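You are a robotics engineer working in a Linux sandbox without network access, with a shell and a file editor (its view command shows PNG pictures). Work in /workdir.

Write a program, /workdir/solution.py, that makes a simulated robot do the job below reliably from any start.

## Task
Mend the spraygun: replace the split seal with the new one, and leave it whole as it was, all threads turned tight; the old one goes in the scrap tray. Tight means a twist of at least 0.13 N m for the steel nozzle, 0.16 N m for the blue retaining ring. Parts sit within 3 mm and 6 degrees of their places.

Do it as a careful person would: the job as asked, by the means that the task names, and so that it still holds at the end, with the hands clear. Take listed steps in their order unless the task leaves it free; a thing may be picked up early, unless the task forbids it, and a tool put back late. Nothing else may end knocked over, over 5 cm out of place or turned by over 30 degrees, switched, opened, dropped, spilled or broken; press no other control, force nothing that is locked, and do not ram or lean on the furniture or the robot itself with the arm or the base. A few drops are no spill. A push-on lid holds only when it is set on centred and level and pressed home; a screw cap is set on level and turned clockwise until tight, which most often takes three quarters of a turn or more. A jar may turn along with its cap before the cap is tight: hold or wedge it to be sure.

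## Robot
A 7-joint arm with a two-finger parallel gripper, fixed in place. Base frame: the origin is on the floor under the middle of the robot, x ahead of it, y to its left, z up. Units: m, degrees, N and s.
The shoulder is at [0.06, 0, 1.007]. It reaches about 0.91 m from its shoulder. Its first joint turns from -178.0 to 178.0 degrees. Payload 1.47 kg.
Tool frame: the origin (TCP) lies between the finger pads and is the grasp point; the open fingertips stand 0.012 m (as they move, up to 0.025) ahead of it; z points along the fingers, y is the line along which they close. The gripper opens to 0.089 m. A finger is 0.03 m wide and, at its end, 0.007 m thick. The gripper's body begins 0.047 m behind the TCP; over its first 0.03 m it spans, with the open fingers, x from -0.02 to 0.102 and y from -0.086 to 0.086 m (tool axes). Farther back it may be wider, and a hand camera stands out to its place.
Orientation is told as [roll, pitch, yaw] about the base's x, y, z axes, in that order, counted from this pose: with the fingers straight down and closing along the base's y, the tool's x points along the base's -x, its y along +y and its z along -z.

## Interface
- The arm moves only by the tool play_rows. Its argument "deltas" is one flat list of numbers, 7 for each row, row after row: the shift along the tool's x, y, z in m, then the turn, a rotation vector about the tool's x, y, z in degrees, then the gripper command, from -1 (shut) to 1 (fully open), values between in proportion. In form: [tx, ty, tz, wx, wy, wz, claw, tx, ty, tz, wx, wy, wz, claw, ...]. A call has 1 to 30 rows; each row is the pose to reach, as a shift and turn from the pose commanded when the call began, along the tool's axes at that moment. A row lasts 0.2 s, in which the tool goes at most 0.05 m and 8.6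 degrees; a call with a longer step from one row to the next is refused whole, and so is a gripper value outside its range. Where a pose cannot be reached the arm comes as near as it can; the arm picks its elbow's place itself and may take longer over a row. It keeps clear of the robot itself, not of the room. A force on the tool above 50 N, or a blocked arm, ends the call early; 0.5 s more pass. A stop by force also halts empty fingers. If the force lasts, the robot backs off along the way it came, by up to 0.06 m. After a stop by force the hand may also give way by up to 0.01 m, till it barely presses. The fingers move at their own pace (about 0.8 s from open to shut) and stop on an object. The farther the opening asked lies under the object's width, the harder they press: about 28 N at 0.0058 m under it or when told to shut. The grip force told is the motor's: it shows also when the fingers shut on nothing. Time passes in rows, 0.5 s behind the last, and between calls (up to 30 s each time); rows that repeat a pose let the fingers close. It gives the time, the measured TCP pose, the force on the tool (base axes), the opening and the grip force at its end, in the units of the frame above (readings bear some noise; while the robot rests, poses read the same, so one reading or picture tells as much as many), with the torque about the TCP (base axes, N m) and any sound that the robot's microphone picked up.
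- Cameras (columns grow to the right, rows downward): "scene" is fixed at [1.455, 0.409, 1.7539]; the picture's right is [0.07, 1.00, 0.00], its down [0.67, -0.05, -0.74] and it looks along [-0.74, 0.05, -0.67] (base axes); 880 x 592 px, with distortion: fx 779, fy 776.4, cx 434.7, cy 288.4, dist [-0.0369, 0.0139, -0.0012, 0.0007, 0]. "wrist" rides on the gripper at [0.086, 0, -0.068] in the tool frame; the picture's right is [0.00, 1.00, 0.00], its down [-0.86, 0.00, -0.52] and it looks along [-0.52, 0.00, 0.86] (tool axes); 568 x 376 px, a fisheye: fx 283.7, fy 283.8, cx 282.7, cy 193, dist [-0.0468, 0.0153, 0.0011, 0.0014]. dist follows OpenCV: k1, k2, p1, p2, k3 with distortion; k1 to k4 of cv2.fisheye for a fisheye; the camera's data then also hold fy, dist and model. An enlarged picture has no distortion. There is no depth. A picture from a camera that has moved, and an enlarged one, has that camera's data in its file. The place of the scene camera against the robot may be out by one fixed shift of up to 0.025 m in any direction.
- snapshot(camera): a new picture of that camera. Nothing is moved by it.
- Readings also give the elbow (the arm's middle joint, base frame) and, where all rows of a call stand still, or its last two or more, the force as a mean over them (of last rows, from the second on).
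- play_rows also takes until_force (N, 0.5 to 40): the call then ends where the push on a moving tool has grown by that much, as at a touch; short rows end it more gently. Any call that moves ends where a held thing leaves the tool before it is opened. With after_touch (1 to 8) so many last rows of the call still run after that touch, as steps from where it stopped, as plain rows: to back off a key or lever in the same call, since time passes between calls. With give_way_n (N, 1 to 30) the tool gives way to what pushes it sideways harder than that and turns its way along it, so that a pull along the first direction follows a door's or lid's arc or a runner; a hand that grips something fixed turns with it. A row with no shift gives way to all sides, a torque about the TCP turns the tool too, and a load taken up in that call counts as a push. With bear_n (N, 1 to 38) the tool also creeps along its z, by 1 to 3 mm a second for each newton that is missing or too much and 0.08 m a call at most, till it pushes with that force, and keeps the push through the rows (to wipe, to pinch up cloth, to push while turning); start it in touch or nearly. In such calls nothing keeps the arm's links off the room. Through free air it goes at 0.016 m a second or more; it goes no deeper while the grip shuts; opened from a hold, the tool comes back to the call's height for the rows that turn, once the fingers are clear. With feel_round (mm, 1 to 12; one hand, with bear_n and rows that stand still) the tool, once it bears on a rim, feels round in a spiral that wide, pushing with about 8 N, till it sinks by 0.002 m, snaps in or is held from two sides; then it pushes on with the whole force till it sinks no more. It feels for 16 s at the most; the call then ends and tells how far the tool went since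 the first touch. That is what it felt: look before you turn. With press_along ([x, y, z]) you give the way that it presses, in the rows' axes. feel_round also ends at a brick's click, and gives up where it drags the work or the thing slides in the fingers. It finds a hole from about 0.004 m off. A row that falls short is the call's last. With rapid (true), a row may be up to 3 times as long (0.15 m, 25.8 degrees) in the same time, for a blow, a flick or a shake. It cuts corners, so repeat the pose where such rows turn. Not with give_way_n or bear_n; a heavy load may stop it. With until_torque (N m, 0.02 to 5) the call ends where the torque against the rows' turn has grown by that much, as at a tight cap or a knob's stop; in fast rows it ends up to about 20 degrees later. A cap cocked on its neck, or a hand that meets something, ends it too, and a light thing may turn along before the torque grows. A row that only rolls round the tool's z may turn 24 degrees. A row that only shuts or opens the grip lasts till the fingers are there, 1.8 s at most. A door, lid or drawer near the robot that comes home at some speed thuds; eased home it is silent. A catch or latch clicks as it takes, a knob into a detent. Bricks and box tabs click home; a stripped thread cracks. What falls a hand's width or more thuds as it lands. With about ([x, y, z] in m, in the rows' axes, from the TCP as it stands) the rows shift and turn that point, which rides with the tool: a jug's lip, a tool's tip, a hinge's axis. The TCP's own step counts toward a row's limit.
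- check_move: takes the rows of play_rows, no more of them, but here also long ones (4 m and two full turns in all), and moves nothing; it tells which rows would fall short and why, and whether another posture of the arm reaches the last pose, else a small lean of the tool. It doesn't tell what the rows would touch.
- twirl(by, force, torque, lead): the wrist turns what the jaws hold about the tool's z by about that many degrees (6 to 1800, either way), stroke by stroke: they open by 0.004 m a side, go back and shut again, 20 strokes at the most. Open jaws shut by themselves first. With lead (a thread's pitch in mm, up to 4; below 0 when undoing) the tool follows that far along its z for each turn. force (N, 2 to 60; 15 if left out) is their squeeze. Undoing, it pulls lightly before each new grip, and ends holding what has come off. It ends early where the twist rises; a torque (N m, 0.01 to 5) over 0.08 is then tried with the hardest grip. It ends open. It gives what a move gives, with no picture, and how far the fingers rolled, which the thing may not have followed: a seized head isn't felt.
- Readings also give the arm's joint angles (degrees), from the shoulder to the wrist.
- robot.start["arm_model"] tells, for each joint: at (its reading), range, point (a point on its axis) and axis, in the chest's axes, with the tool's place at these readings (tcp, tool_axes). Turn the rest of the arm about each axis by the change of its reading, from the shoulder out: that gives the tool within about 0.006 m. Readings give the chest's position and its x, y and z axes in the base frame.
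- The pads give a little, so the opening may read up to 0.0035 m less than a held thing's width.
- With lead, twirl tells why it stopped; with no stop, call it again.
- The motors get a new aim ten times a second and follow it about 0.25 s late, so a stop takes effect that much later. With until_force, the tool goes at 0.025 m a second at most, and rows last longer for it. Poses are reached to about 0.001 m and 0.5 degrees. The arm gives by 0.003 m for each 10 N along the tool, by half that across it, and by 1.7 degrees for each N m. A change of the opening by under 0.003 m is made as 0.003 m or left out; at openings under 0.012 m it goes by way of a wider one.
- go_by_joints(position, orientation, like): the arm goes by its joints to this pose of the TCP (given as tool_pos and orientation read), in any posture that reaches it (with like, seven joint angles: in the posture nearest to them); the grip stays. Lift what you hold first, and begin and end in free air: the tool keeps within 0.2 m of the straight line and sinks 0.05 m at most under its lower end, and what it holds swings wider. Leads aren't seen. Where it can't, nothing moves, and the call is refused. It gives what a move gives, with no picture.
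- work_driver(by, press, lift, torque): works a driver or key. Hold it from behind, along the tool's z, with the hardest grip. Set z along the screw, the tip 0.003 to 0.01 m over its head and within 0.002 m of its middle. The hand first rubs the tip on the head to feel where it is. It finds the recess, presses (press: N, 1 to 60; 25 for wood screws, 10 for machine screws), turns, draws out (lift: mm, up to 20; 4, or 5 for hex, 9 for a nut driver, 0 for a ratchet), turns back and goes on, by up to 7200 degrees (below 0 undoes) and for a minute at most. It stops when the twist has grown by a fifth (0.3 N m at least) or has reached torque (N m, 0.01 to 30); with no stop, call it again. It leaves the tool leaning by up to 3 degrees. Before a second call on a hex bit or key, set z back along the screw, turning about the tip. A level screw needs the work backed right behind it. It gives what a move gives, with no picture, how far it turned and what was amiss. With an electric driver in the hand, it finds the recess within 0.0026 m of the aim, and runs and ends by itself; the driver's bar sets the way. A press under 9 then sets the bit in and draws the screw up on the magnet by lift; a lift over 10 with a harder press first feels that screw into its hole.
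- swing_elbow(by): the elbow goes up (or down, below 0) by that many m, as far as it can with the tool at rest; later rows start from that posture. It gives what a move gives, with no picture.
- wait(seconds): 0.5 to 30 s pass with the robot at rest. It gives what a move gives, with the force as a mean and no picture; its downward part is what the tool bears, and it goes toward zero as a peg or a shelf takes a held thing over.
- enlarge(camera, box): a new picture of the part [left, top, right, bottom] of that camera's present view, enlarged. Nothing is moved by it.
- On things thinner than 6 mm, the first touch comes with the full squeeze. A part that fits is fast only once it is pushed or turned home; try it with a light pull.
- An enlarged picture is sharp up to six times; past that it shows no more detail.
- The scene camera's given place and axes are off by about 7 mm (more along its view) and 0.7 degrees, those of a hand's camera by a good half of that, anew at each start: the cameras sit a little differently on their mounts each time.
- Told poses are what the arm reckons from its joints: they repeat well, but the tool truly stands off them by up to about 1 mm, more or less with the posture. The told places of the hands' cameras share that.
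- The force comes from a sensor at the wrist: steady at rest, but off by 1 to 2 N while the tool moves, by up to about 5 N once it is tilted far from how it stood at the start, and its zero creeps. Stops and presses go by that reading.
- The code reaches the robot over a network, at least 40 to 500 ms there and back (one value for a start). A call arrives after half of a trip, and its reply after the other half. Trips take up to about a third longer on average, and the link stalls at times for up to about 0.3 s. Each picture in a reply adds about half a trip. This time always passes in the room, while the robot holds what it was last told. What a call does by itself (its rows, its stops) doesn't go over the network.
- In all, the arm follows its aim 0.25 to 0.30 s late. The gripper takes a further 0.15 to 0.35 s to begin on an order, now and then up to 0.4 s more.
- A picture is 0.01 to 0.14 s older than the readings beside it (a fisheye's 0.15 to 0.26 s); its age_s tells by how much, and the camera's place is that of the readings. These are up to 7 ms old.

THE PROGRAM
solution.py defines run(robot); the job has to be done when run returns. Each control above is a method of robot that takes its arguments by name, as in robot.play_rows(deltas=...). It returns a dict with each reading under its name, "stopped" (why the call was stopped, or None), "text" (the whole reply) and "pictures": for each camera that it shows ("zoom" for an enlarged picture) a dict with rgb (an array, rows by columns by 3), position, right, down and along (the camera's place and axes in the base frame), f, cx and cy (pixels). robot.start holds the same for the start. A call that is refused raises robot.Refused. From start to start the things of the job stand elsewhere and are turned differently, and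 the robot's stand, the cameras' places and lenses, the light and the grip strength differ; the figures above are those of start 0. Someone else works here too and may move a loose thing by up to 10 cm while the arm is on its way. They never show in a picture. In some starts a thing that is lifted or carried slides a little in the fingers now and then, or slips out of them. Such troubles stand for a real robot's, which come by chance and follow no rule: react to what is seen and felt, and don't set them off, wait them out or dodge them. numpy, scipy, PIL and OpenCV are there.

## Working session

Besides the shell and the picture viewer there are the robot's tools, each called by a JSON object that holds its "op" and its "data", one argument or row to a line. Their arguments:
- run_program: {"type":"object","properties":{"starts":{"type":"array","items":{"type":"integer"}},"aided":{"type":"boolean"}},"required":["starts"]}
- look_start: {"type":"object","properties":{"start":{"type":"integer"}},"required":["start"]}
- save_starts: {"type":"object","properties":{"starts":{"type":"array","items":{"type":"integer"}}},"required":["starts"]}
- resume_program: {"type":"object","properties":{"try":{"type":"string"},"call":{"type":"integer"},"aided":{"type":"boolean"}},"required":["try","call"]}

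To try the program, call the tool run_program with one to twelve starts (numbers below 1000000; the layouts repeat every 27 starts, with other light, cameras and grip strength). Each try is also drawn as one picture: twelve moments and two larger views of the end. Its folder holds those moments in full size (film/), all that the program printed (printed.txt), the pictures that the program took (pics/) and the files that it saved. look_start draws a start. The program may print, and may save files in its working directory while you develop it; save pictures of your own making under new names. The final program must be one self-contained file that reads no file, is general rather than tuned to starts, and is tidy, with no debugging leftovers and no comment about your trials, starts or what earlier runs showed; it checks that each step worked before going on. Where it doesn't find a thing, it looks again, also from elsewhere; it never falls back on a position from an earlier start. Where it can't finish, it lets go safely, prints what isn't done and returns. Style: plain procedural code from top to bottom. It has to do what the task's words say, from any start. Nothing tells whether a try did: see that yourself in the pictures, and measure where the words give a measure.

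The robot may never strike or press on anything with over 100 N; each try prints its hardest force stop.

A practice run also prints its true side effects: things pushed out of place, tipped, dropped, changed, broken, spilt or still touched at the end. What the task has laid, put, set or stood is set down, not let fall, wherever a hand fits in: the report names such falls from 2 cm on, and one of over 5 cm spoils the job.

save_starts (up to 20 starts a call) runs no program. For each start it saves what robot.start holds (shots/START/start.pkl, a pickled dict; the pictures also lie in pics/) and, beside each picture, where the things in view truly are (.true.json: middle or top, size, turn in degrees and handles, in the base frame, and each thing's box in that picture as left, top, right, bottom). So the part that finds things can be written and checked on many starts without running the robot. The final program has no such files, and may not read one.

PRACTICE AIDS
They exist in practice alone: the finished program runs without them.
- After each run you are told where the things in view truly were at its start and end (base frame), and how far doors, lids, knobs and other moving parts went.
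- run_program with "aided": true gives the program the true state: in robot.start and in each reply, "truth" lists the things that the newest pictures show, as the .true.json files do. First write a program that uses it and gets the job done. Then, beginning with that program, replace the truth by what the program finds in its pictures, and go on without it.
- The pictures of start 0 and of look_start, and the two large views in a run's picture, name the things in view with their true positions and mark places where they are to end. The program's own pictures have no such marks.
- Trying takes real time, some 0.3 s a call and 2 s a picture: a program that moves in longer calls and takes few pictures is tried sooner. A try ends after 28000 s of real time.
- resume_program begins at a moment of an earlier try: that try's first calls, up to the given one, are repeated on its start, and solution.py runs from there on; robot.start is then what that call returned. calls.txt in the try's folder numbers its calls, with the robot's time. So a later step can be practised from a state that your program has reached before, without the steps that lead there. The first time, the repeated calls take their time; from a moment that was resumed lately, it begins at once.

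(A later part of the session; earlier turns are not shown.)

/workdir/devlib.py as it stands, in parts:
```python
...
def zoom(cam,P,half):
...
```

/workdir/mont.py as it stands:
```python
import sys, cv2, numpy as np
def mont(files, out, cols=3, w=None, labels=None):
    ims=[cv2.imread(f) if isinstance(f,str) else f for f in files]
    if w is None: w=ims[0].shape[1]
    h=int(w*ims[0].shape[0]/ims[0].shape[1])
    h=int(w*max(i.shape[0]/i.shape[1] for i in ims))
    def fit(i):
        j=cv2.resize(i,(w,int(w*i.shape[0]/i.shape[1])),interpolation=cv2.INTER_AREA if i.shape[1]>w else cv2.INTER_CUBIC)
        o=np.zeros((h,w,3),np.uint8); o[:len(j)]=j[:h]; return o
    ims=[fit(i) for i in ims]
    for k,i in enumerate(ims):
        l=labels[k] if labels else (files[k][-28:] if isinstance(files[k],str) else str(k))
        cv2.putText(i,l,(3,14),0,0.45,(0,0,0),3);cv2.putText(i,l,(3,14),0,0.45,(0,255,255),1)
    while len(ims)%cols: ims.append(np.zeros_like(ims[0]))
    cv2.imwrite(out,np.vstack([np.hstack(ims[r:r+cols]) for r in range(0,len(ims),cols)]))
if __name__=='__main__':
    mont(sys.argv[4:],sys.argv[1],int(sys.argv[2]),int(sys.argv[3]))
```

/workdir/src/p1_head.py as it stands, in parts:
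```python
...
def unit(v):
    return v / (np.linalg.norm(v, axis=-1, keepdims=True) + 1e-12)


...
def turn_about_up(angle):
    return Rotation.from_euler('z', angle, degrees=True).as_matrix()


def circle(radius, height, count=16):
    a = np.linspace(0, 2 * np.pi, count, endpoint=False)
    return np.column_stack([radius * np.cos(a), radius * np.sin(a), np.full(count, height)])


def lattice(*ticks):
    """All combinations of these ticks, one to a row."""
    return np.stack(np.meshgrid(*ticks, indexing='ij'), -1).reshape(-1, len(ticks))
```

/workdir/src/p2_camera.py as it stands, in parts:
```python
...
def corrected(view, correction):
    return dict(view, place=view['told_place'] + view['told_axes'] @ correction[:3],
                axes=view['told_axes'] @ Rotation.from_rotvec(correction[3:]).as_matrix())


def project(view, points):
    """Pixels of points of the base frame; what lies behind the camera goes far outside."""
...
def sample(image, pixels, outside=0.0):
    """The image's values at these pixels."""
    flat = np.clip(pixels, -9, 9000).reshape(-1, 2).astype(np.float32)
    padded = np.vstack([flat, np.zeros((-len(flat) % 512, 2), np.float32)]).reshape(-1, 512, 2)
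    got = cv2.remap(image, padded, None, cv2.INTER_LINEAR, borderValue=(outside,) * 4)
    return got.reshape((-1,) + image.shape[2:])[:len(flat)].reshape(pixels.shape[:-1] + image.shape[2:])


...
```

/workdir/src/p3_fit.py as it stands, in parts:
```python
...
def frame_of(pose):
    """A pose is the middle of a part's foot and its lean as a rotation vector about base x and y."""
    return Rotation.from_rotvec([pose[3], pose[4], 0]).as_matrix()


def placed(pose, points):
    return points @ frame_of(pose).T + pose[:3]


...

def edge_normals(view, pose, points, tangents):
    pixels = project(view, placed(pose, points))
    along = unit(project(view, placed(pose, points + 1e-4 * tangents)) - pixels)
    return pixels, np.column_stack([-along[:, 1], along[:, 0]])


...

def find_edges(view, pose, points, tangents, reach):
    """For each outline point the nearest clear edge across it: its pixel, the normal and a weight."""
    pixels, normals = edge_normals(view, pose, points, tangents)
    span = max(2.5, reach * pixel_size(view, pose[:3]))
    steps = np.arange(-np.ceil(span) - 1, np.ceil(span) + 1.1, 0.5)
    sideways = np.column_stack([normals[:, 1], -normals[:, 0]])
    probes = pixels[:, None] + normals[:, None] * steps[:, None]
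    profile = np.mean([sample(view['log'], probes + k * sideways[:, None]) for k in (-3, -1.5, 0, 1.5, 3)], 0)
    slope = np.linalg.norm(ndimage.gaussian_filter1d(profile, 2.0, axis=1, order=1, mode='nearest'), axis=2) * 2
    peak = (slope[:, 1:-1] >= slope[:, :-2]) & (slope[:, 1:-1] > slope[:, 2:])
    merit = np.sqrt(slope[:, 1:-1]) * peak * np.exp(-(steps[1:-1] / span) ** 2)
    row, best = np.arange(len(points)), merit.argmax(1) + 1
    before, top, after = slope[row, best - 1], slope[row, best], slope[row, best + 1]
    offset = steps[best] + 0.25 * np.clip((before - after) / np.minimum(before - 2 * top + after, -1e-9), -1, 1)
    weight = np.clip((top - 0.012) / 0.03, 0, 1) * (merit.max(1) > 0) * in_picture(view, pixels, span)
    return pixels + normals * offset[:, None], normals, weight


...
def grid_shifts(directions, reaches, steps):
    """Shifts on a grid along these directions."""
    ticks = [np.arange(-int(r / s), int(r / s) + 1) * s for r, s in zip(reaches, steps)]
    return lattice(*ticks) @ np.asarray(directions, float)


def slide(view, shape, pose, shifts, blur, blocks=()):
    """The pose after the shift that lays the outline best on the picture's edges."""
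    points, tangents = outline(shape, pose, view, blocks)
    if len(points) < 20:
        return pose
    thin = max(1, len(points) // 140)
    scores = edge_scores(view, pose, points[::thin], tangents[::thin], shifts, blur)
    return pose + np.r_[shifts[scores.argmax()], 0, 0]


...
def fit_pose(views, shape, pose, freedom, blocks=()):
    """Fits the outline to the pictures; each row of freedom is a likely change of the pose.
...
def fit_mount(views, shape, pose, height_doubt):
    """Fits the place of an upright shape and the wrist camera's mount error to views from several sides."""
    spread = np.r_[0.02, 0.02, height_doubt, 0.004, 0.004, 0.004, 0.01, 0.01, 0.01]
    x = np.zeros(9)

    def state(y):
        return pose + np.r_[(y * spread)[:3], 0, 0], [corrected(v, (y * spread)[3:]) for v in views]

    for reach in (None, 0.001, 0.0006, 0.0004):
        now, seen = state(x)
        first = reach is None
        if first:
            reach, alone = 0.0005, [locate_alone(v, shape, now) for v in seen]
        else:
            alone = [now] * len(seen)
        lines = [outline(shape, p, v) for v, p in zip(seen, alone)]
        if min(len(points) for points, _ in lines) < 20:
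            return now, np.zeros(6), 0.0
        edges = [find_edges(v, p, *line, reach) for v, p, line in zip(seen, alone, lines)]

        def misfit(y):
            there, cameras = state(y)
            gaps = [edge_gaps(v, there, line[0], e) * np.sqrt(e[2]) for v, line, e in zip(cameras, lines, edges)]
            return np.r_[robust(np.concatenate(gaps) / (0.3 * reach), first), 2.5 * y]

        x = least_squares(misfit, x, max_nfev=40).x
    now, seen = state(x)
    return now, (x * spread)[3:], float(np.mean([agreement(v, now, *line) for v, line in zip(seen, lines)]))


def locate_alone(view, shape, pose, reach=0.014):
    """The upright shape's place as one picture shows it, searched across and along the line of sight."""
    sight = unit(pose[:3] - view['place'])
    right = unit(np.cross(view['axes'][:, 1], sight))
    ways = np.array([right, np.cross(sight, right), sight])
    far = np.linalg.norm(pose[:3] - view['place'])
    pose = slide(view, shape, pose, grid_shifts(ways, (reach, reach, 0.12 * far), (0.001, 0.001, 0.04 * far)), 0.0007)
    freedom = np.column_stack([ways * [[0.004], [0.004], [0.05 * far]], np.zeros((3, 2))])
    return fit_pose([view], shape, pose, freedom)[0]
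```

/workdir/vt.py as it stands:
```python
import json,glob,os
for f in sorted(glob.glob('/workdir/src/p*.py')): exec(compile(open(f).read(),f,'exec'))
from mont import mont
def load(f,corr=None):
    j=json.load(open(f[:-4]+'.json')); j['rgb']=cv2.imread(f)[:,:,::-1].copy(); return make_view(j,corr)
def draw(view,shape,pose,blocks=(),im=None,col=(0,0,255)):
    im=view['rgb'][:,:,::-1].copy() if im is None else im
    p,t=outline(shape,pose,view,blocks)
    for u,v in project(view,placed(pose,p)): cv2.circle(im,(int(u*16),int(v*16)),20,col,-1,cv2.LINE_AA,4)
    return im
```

View /workdir/v/a.png

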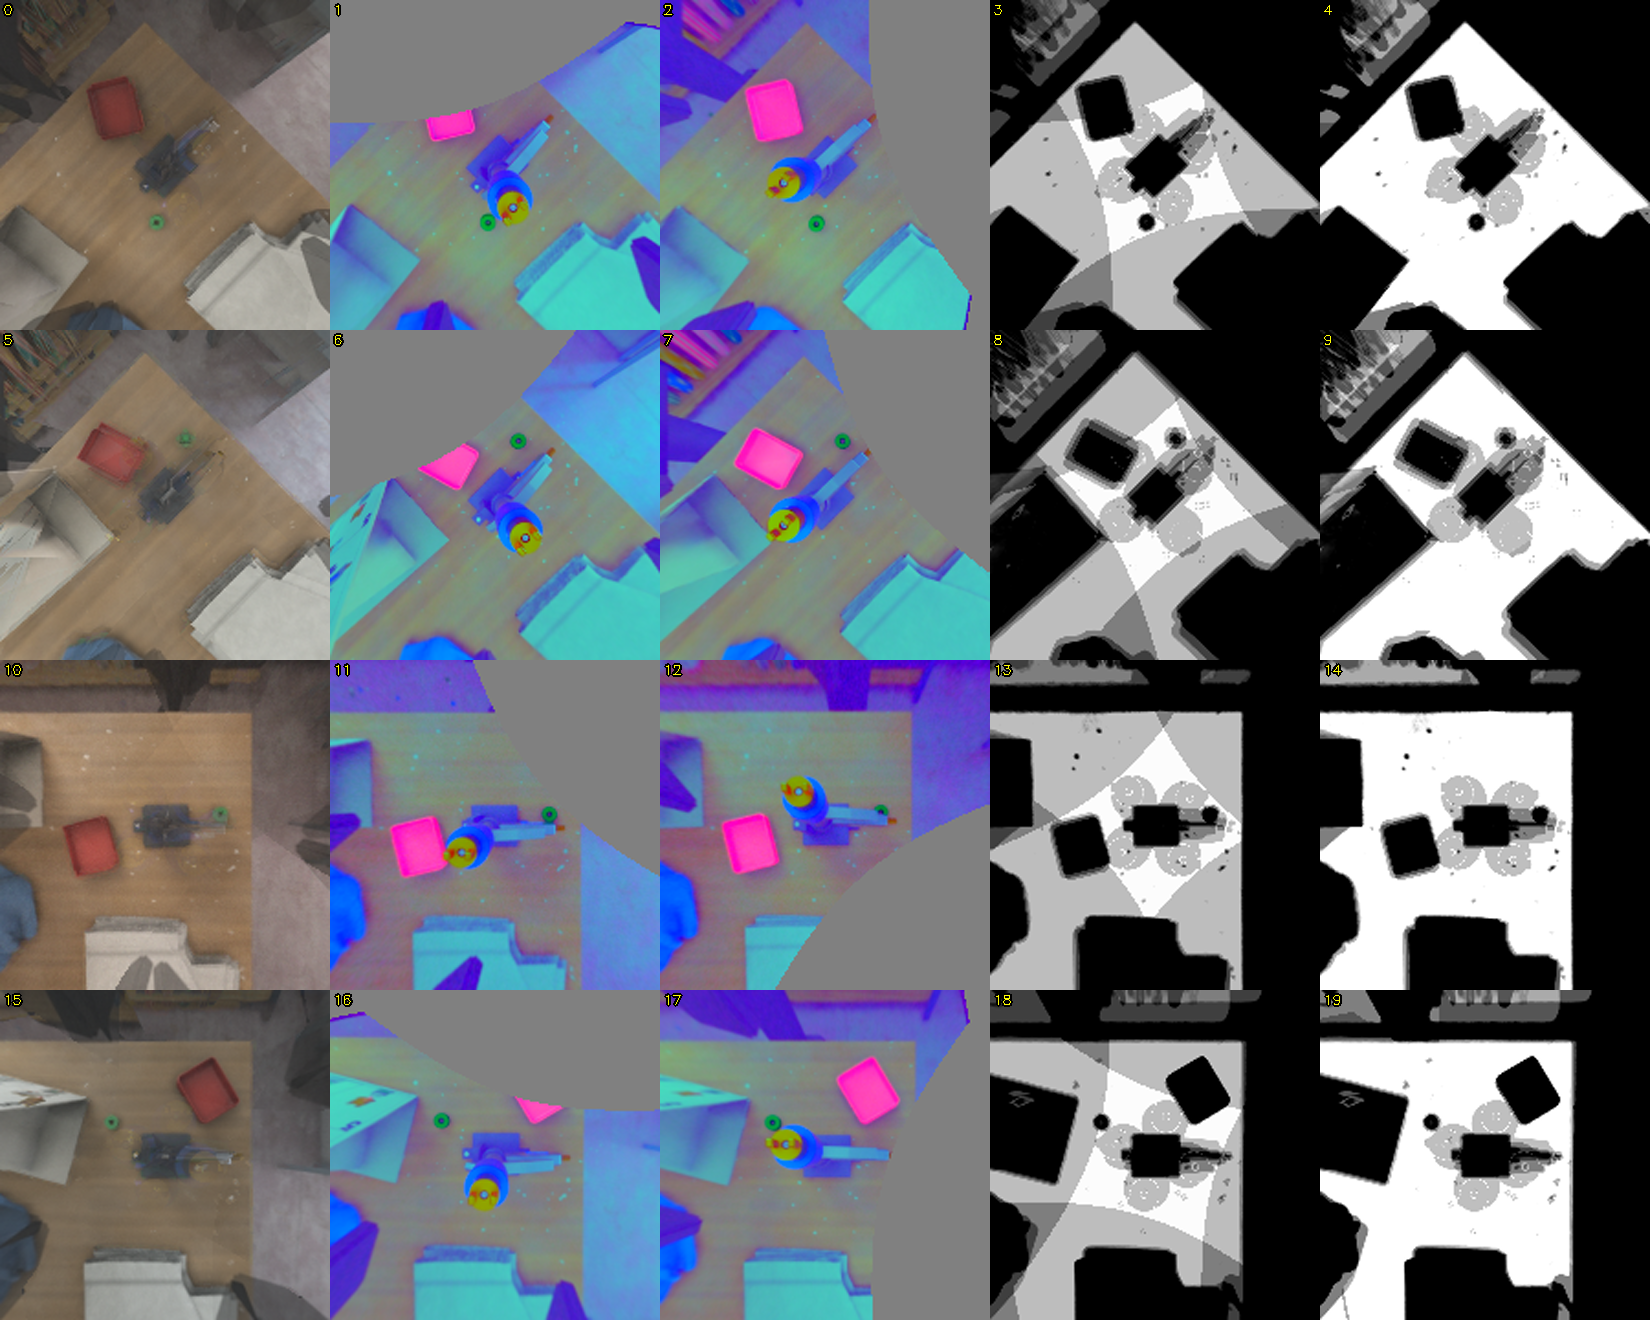

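```bash
cd /workdir
python3 - <<'E'
s=open('/workdir/src/p3_fit.py').read()
a=s.index('def edge_normals'); b=s.index('def find_edges')
s=s[:a]+'''def edge_normals(view, points, tangents):
    pixels = project(view, points)
    along = unit(project(view, points + 1e-4 * tangents) - pixels)
    return pixels, np.stack([-along[..., 1], along[..., 0]], -1).astype(np.float32)


def pixel_size(view, point):
    """Pixels per metre at this point."""
    return view['f'] / max(0.02, (point - view['place']) @ view['axes'][:, 2])


def edge_scores(view, points, tangents, blur):
    """How well each of many sets of outline points lies on edges of the picture, from 0 to 1."""
    sigma = max(0.7, blur * pixel_size(view, points.mean((0, 1))))
    smooth = cv2.GaussianBlur(view['log'], (0, 0), sigma)
    pixels, normals = edge_normals(view, points, tangents)
    slopes = [sample(cv2.Sobel(smooth, -1, 1 - i, i, scale=sigma / 8), pixels) * normals[..., i, None] for i in (0, 1)]
    strength = np.linalg.norm(slopes[0] + slopes[1], axis=-1)
    return (strength / (strength + 0.05)).mean(1)


'''+s[b:]
s=s.replace("pixels, normals = edge_normals(view, pose, points, tangents)","pixels, normals = edge_normals(view, placed(pose, points), tangents @ frame_of(pose).T)")
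s=s.replace("    scores = edge_scores(view, pose, points[::thin], tangents[::thin], shifts, blur)","    scores = edge_scores(view, placed(pose, points[::thin]) + shifts[:, None], tangents[::thin] @ frame_of(pose).T, blur)")
a=s.index('def locate_alone')
s=s[:a]+'''def locate_alone(view, shape, pose, reach=0.014):
    """The upright shape's place as one picture shows it, searched across and along the line of sight."""
    sight = unit(pose[:3] - view['place'])
    right = unit(np.cross(view['axes'][:, 1], sight))
    ways = np.array([right, np.cross(sight, right), sight])
    far = np.linalg.norm(pose[:3] - view['place'])
    pose = slide(view, shape, pose, grid_shifts(ways, (reach, reach, 0.17 * far), (0.001, 0.001, 0.04 * far)), 0.0007)
    return fit_pose([view], shape, pose, np.column_stack([ways * [[0.004], [0.004], [0.05 * far]], np.zeros((3, 2))]))


def marks_of(part):
    """The edges, as points and tangents, that show how the cap (its horns) or the baffle (its dots) is turned."""
    if part is CAP:
        side = np.linspace(-0.0022, 0.0022, 5)
        points = np.vstack([lattice(0.011 + side, [-0.0036, 0.0036], [0.035]), lattice([0.0076, 0.0144], side, [0.035])])
        tangents = np.repeat(np.eye(3)[:2], 10, axis=0)
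    else:
        points, tangents = circle(0.0012, 0.010, 8) + [0.0122, 0, 0], np.cross(UP, circle(1, 0, 8))
    turns = [turn_about_up(angle).T for angle in range(0, 360, part['repeat'])]
    return np.vstack([points @ turn for turn in turns]), np.vstack([tangents @ turn for turn in turns])


def spin_of(views, part, pose):
    """How the part is turned about its axis, as far as its symmetry shows."""
    spins = np.arange(0, part['repeat'], 0.5)
    turns = np.array([turn_about_up(spin).T for spin in spins])
    points, tangents = marks_of(part)
    scores = sum(edge_scores(view, pose[:3] + points @ turns, tangents @ turns, 0.0004) for view in views)
    return spins[scores.argmax()]
'''
s=s.replace("[locate_alone(v, shape, now) for v in seen]","[locate_alone(v, shape, now)[0] for v in seen]")
open('/workdir/src/p3_fit.py','w').write(s)
E
cat > t9.py <<'E'
from vt import *
np.set_printoptions(precision=4,suppress=True,linewidth=150)
ims=[]
for s,G,yaw in [(0,(0.368,0.594),-45),(8,(0.191,0.629),-45),(15,(0.58,-0.04),-90),(19,(0.63,0.31),-90)]:
    F=sorted(glob.glob(f'runs/015_start{s}/pics/*zoom.png'))[:7]
    V=[load(f) for f in F]
    pose,c,q=fit_mount(V,NOSE,np.r_[G,.867,0,0],0.0003)
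    V=[corrected(v,c) for v in V]
    cp=pose+[0,0,.026,0,0]
    sp=spin_of(V,CAP,cp)
    print(s,pose[:3],c,q,yaw%180,sp,[float(spin_of([v],CAP,cp)) for v in V])
    if s in(0,15):
      for v in V[3:7]:
        im=v['rgb'][:,:,::-1].copy()
        for u,w in project(v,cp[:3]+marks_of(CAP)[0]@turn_about_up(yaw).T): cv2.circle(im,(int(u),int(w)),2,(0,0,255),-1)
        ims.append(im[200:,100:468])
mont(ims,'v/a.png',4,400)
E
python3 t9.py
```

```text
0 [0.368  0.5945 0.8671] [-0.0036 -0.0022  0.0064  0.0002 -0.0022  0.0071] 0.9119722620397647 135 132.5 [131.5, 132.5, 134.5, 132.0, 132.0, 136.5, 138.0]
8 [0.1909 0.6297 0.8669] [-0.0003 -0.0071 -0.0006  0.0006 -0.0086  0.0041] 0.9169637215184849 135 132.0 [137.0, 131.5, 135.5, 138.0, 132.0, 133.5, 138.5]
15 [ 0.5795 -0.0402  0.867 ] [ 0.0017  0.0009 -0.0036  0.0055 -0.0007 -0.0045] 0.8315626018276572 90 87.5 [88.0, 93.0, 93.5, 88.0, 87.5, 88.5, 93.0]
19 [0.6296 0.3094 0.8671] [-0.0008  0.0018  0.0052 -0.0014  0.0007 -0.0034] 0.8663752499002969 90 87.0 [86.5, 90.0, 92.0, 93.5, 87.5, 90.5, 87.0]
```

View /workdir/v/a.png

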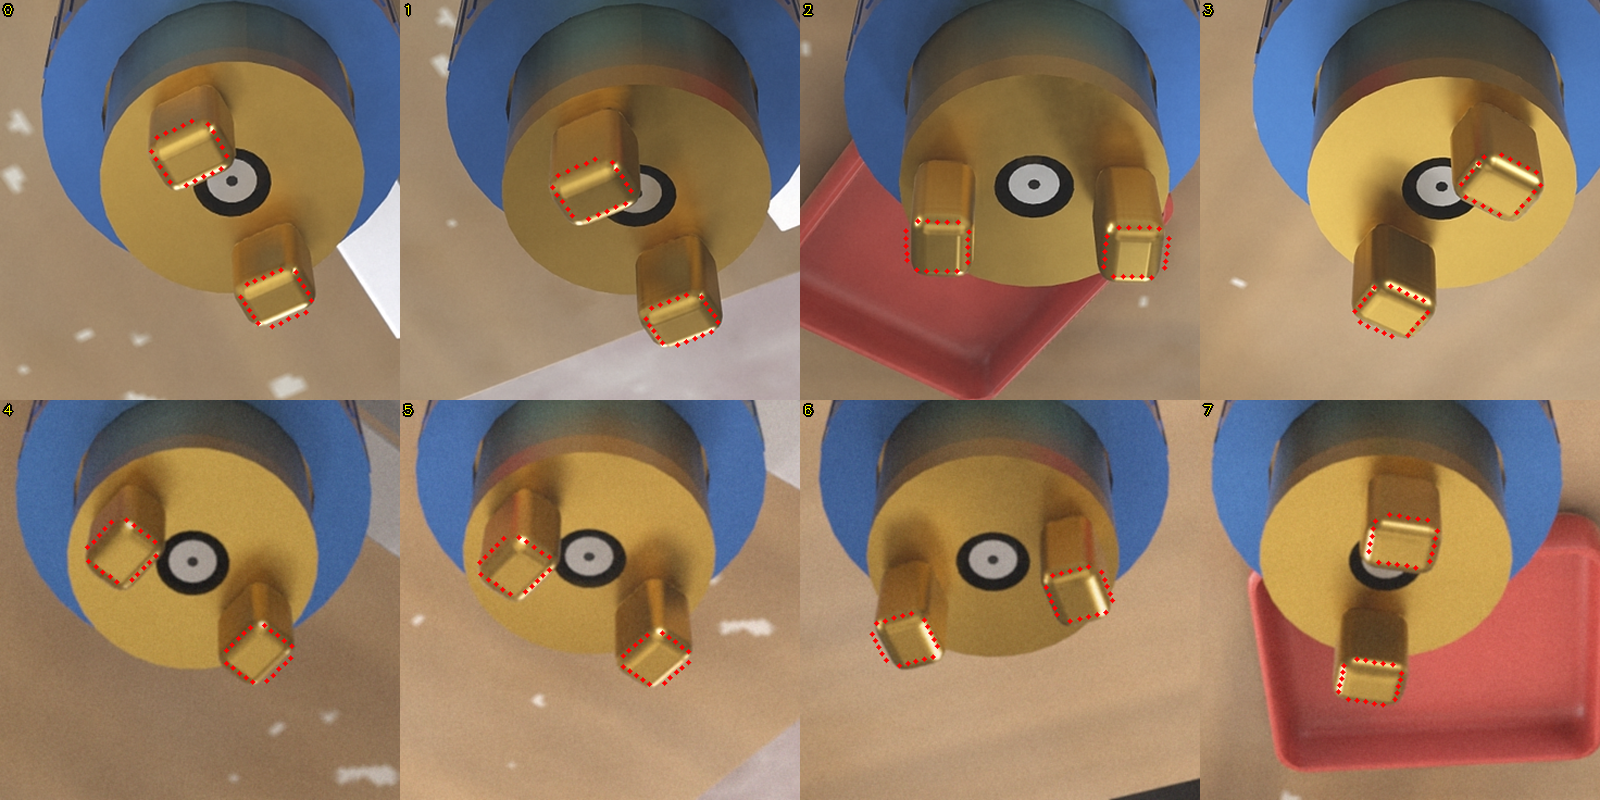

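```bash
cd /workdir; cat > t9.py <<'E'
from vt import *
import pickle,itertools
np.set_printoptions(precision=1,suppress=True,linewidth=170)
D=[]
for s,G,yaw in [(0,(0.368,0.594),-45),(8,(0.191,0.629),-45),(15,(0.58,-0.04),-90),(19,(0.63,0.31),-90)]:
    F=sorted(glob.glob(f'runs/015_start{s}/pics/*zoom.png'))[:7]
    V=[load(f) for f in F]
    pose,c,q=fit_mount(V,NOSE,np.r_[G,.867,0,0],0.0003)
    D+=[(corrected(v,c),pose[:3]+[0,0,.026],yaw) for v in V]
def sil(v,P,spin,rc,hr,ht,top,rr):
    # points on the contour of two rounded boxes
    pts=[];tan=[]
    for sp in (spin,spin+180):
        R=turn_about_up(sp); C=P+R@[rc,0,(top+.0242)/2]; half=np.array([hr-rr,ht-rr,(top-.0242)/2-rr])
        s=unit(C-v['place']); a=unit(np.cross(s,UP)); b=np.cross(s,a)
        E=R.T
        for k in range(3):
            n=unit(np.cross(E[k],s))
            for sg in(-1,1):
                m=sg*n; cor=np.sign(E@m)*half; cor[k]=0
                if k<2 and cor[2]<0: continue
                for t in np.linspace(-1,1,5):
                    pts.append(C+cor@E+t*half[k]*E[k]+rr*m); tan.append(E[k])
    return np.array(pts),np.array(tan)
d=np.arange(-12,12.1,.5)
for rc,hr,ht,top,rr in [(.0105,.0035,.004,.036,.0015),(.011,.0035,.004,.036,.0015),(.0105,.004,.004,.036,.0015),(.011,.004,.004,.036,.0015),(.0105,.0035,.0035,.036,.0015),(.0108,.0037,.0037,.036,.0015)]:
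    e=[];m=[]
    for v,P,yaw in D:
        L=[sil(v,P,yaw+x,rc,hr,ht,top,rr) for x in d]
        sc=edge_scores(v,np.array([l[0] for l in L]),np.array([l[1] for l in L]),.0002); e.append(d[sc.argmax()]);m.append(sc.max())
    print(rc,hr,ht,top,rr,round(np.mean(m),3),round(np.std(e),2),np.array(e))
d=np.arange(-30,30.1,.5)
for rc,hr,ht,z,blur,sm in [(.0105,.0034,.0036,.035,.0004,4),(.0105,.0028,.003,.0356,.0004,4),(.0105,.0028,.003,.0356,.0003,2),(.0105,.0034,.0036,.035,.0004,7)]:
    side=np.linspace(-.002,.002,5)
    p=np.vstack([lattice(rc+side,[-ht,ht],[z]),lattice([rc-hr,rc+hr],side,[z])]);t=np.repeat(np.eye(3)[:2],10,axis=0)
    p=np.vstack([p,p*[-1,-1,1]]);t=np.vstack([t,t]);e=[]
    for v,P,yaw in D:
        T=np.array([turn_about_up(yaw+x).T for x in d])
        sc=ndimage.gaussian_filter1d(edge_scores(v,P+p@T,t@T,blur),sm*2); e.append(d[sc.argmax()])
    print(rc,hr,ht,z,sm,round(np.std(e),2),np.array(e))
E
python3 t9.py
```

```text
0.0105 0.0035 0.004 0.036 0.0015 0.746 0.82 [-0.5  0.   2.5  0.  -0.5  0.  -0.5  0.   0.  -0.5  1.5 -1.   0.  -1.  -0.5  0.5 -1.   0.5  0.5  0.5  0.   0.   0.   0.5  0.   0.   2.  -1. ]
0.011 0.0035 0.004 0.036 0.0015 0.632 2.07 [ 2.5 -0.5  3.5 -2.5 -1.5 -3.   1.  -0.5  0.  -1.   1.  -3.  -3.   2.5  3.5 -1.5  2.  -1.5 -2.5  2.   0.   2.  -0.5  3.5  0.  -1.5 -1.   2.5]
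0.0105 0.004 0.004 0.036 0.0015 0.573 2.18 [-4.5  0.  -3.  -0.5 -1.   2.   0.  -5.5  0.  -3.   1.  -0.5  3.5  1.   0.5  0.5  1.  -1.   1.  -3.   0.  -3.5  0.  -5.   0.   0.   2.5  0. ]
0.011 0.004 0.004 0.036 0.0015 0.616 1.38 [-0.5 -0.5 -0.5 -1.  -2.   0.   1.   0.   0.  -0.5  0.5 -1.5  0.   2.5  3.   0.   2.5 -2.  -2.   0.5  0.5 -2.  -0.5  1.   0.  -1.5  0.   2.5]
0.0105 0.0035 0.0035 0.036 0.0015 0.692 2.23 [ 2.   3.   0.5 -3.5 -5.5  0.   1.5 -2.   3.   2.   4.   2.  -1.5 -0.5 -2.   2.5  0.   0.5  0.5  1.5 -2.5  0.   2.5  0.   3.5  3.   0.  -1. ]
0.0108 0.0037 0.0037 0.036 0.0015 0.651 2.14 [ 2.   2.   1.5 -3.  -3.5 -2.5  1.  -2.  -3.  -2.5  2.5  2.  -2.   1.5  2.5  0.   0.5 -2.  -1.5  2.5  2.5  1.5  2.   0.5  3.  -3.   1.   2. ]
0.0105 0.0034 0.0036 0.035 4 0.66 [-0.5 -0.5  0.5 -0.5 -1.   1.5  0.5  0.   0.  -0.5  1.  -0.5  1.   0.5  0.   1.5  0.5 -0.5 -0.5 -0.5  0.  -0.5  0.   0.   0.  -0.5  1.  -0.5]
0.0105 0.0028 0.003 0.0356 4 1.32 [-1.   1.5 -0.5  0.5  0.   2.   0.  -2.   0.   0.   1.5  0.5  5.5  2.  -0.5  1.   0.5  0.   0.5 -0.5  0.5 -0.5  0.5 -0.5  0.5  0.5  2.   0.5]
0.0105 0.0028 0.003 0.0356 2 1.44 [-0.5  1.  -0.5  0.   0.   1.5  0.  -3.   0.   2.   0.   0.   5.5  1.5  0.   2.   0.5  0.   1.  -1.5  0.5  0.   0.   0.   0.  -0.5  2.5  1. ]
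0.0105 0.0034 0.0036 0.035 7 0.84 [-1.  -1.   0.  -0.5 -0.5  1.  -0.5 -0.5  0.5 -1.5  0.5  0.   2.   0.   0.   1.5  1.  -0.5  1.5 -1.   0.5 -1.   0.  -0.5  0.  -0.5  0.5 -0.5]
```

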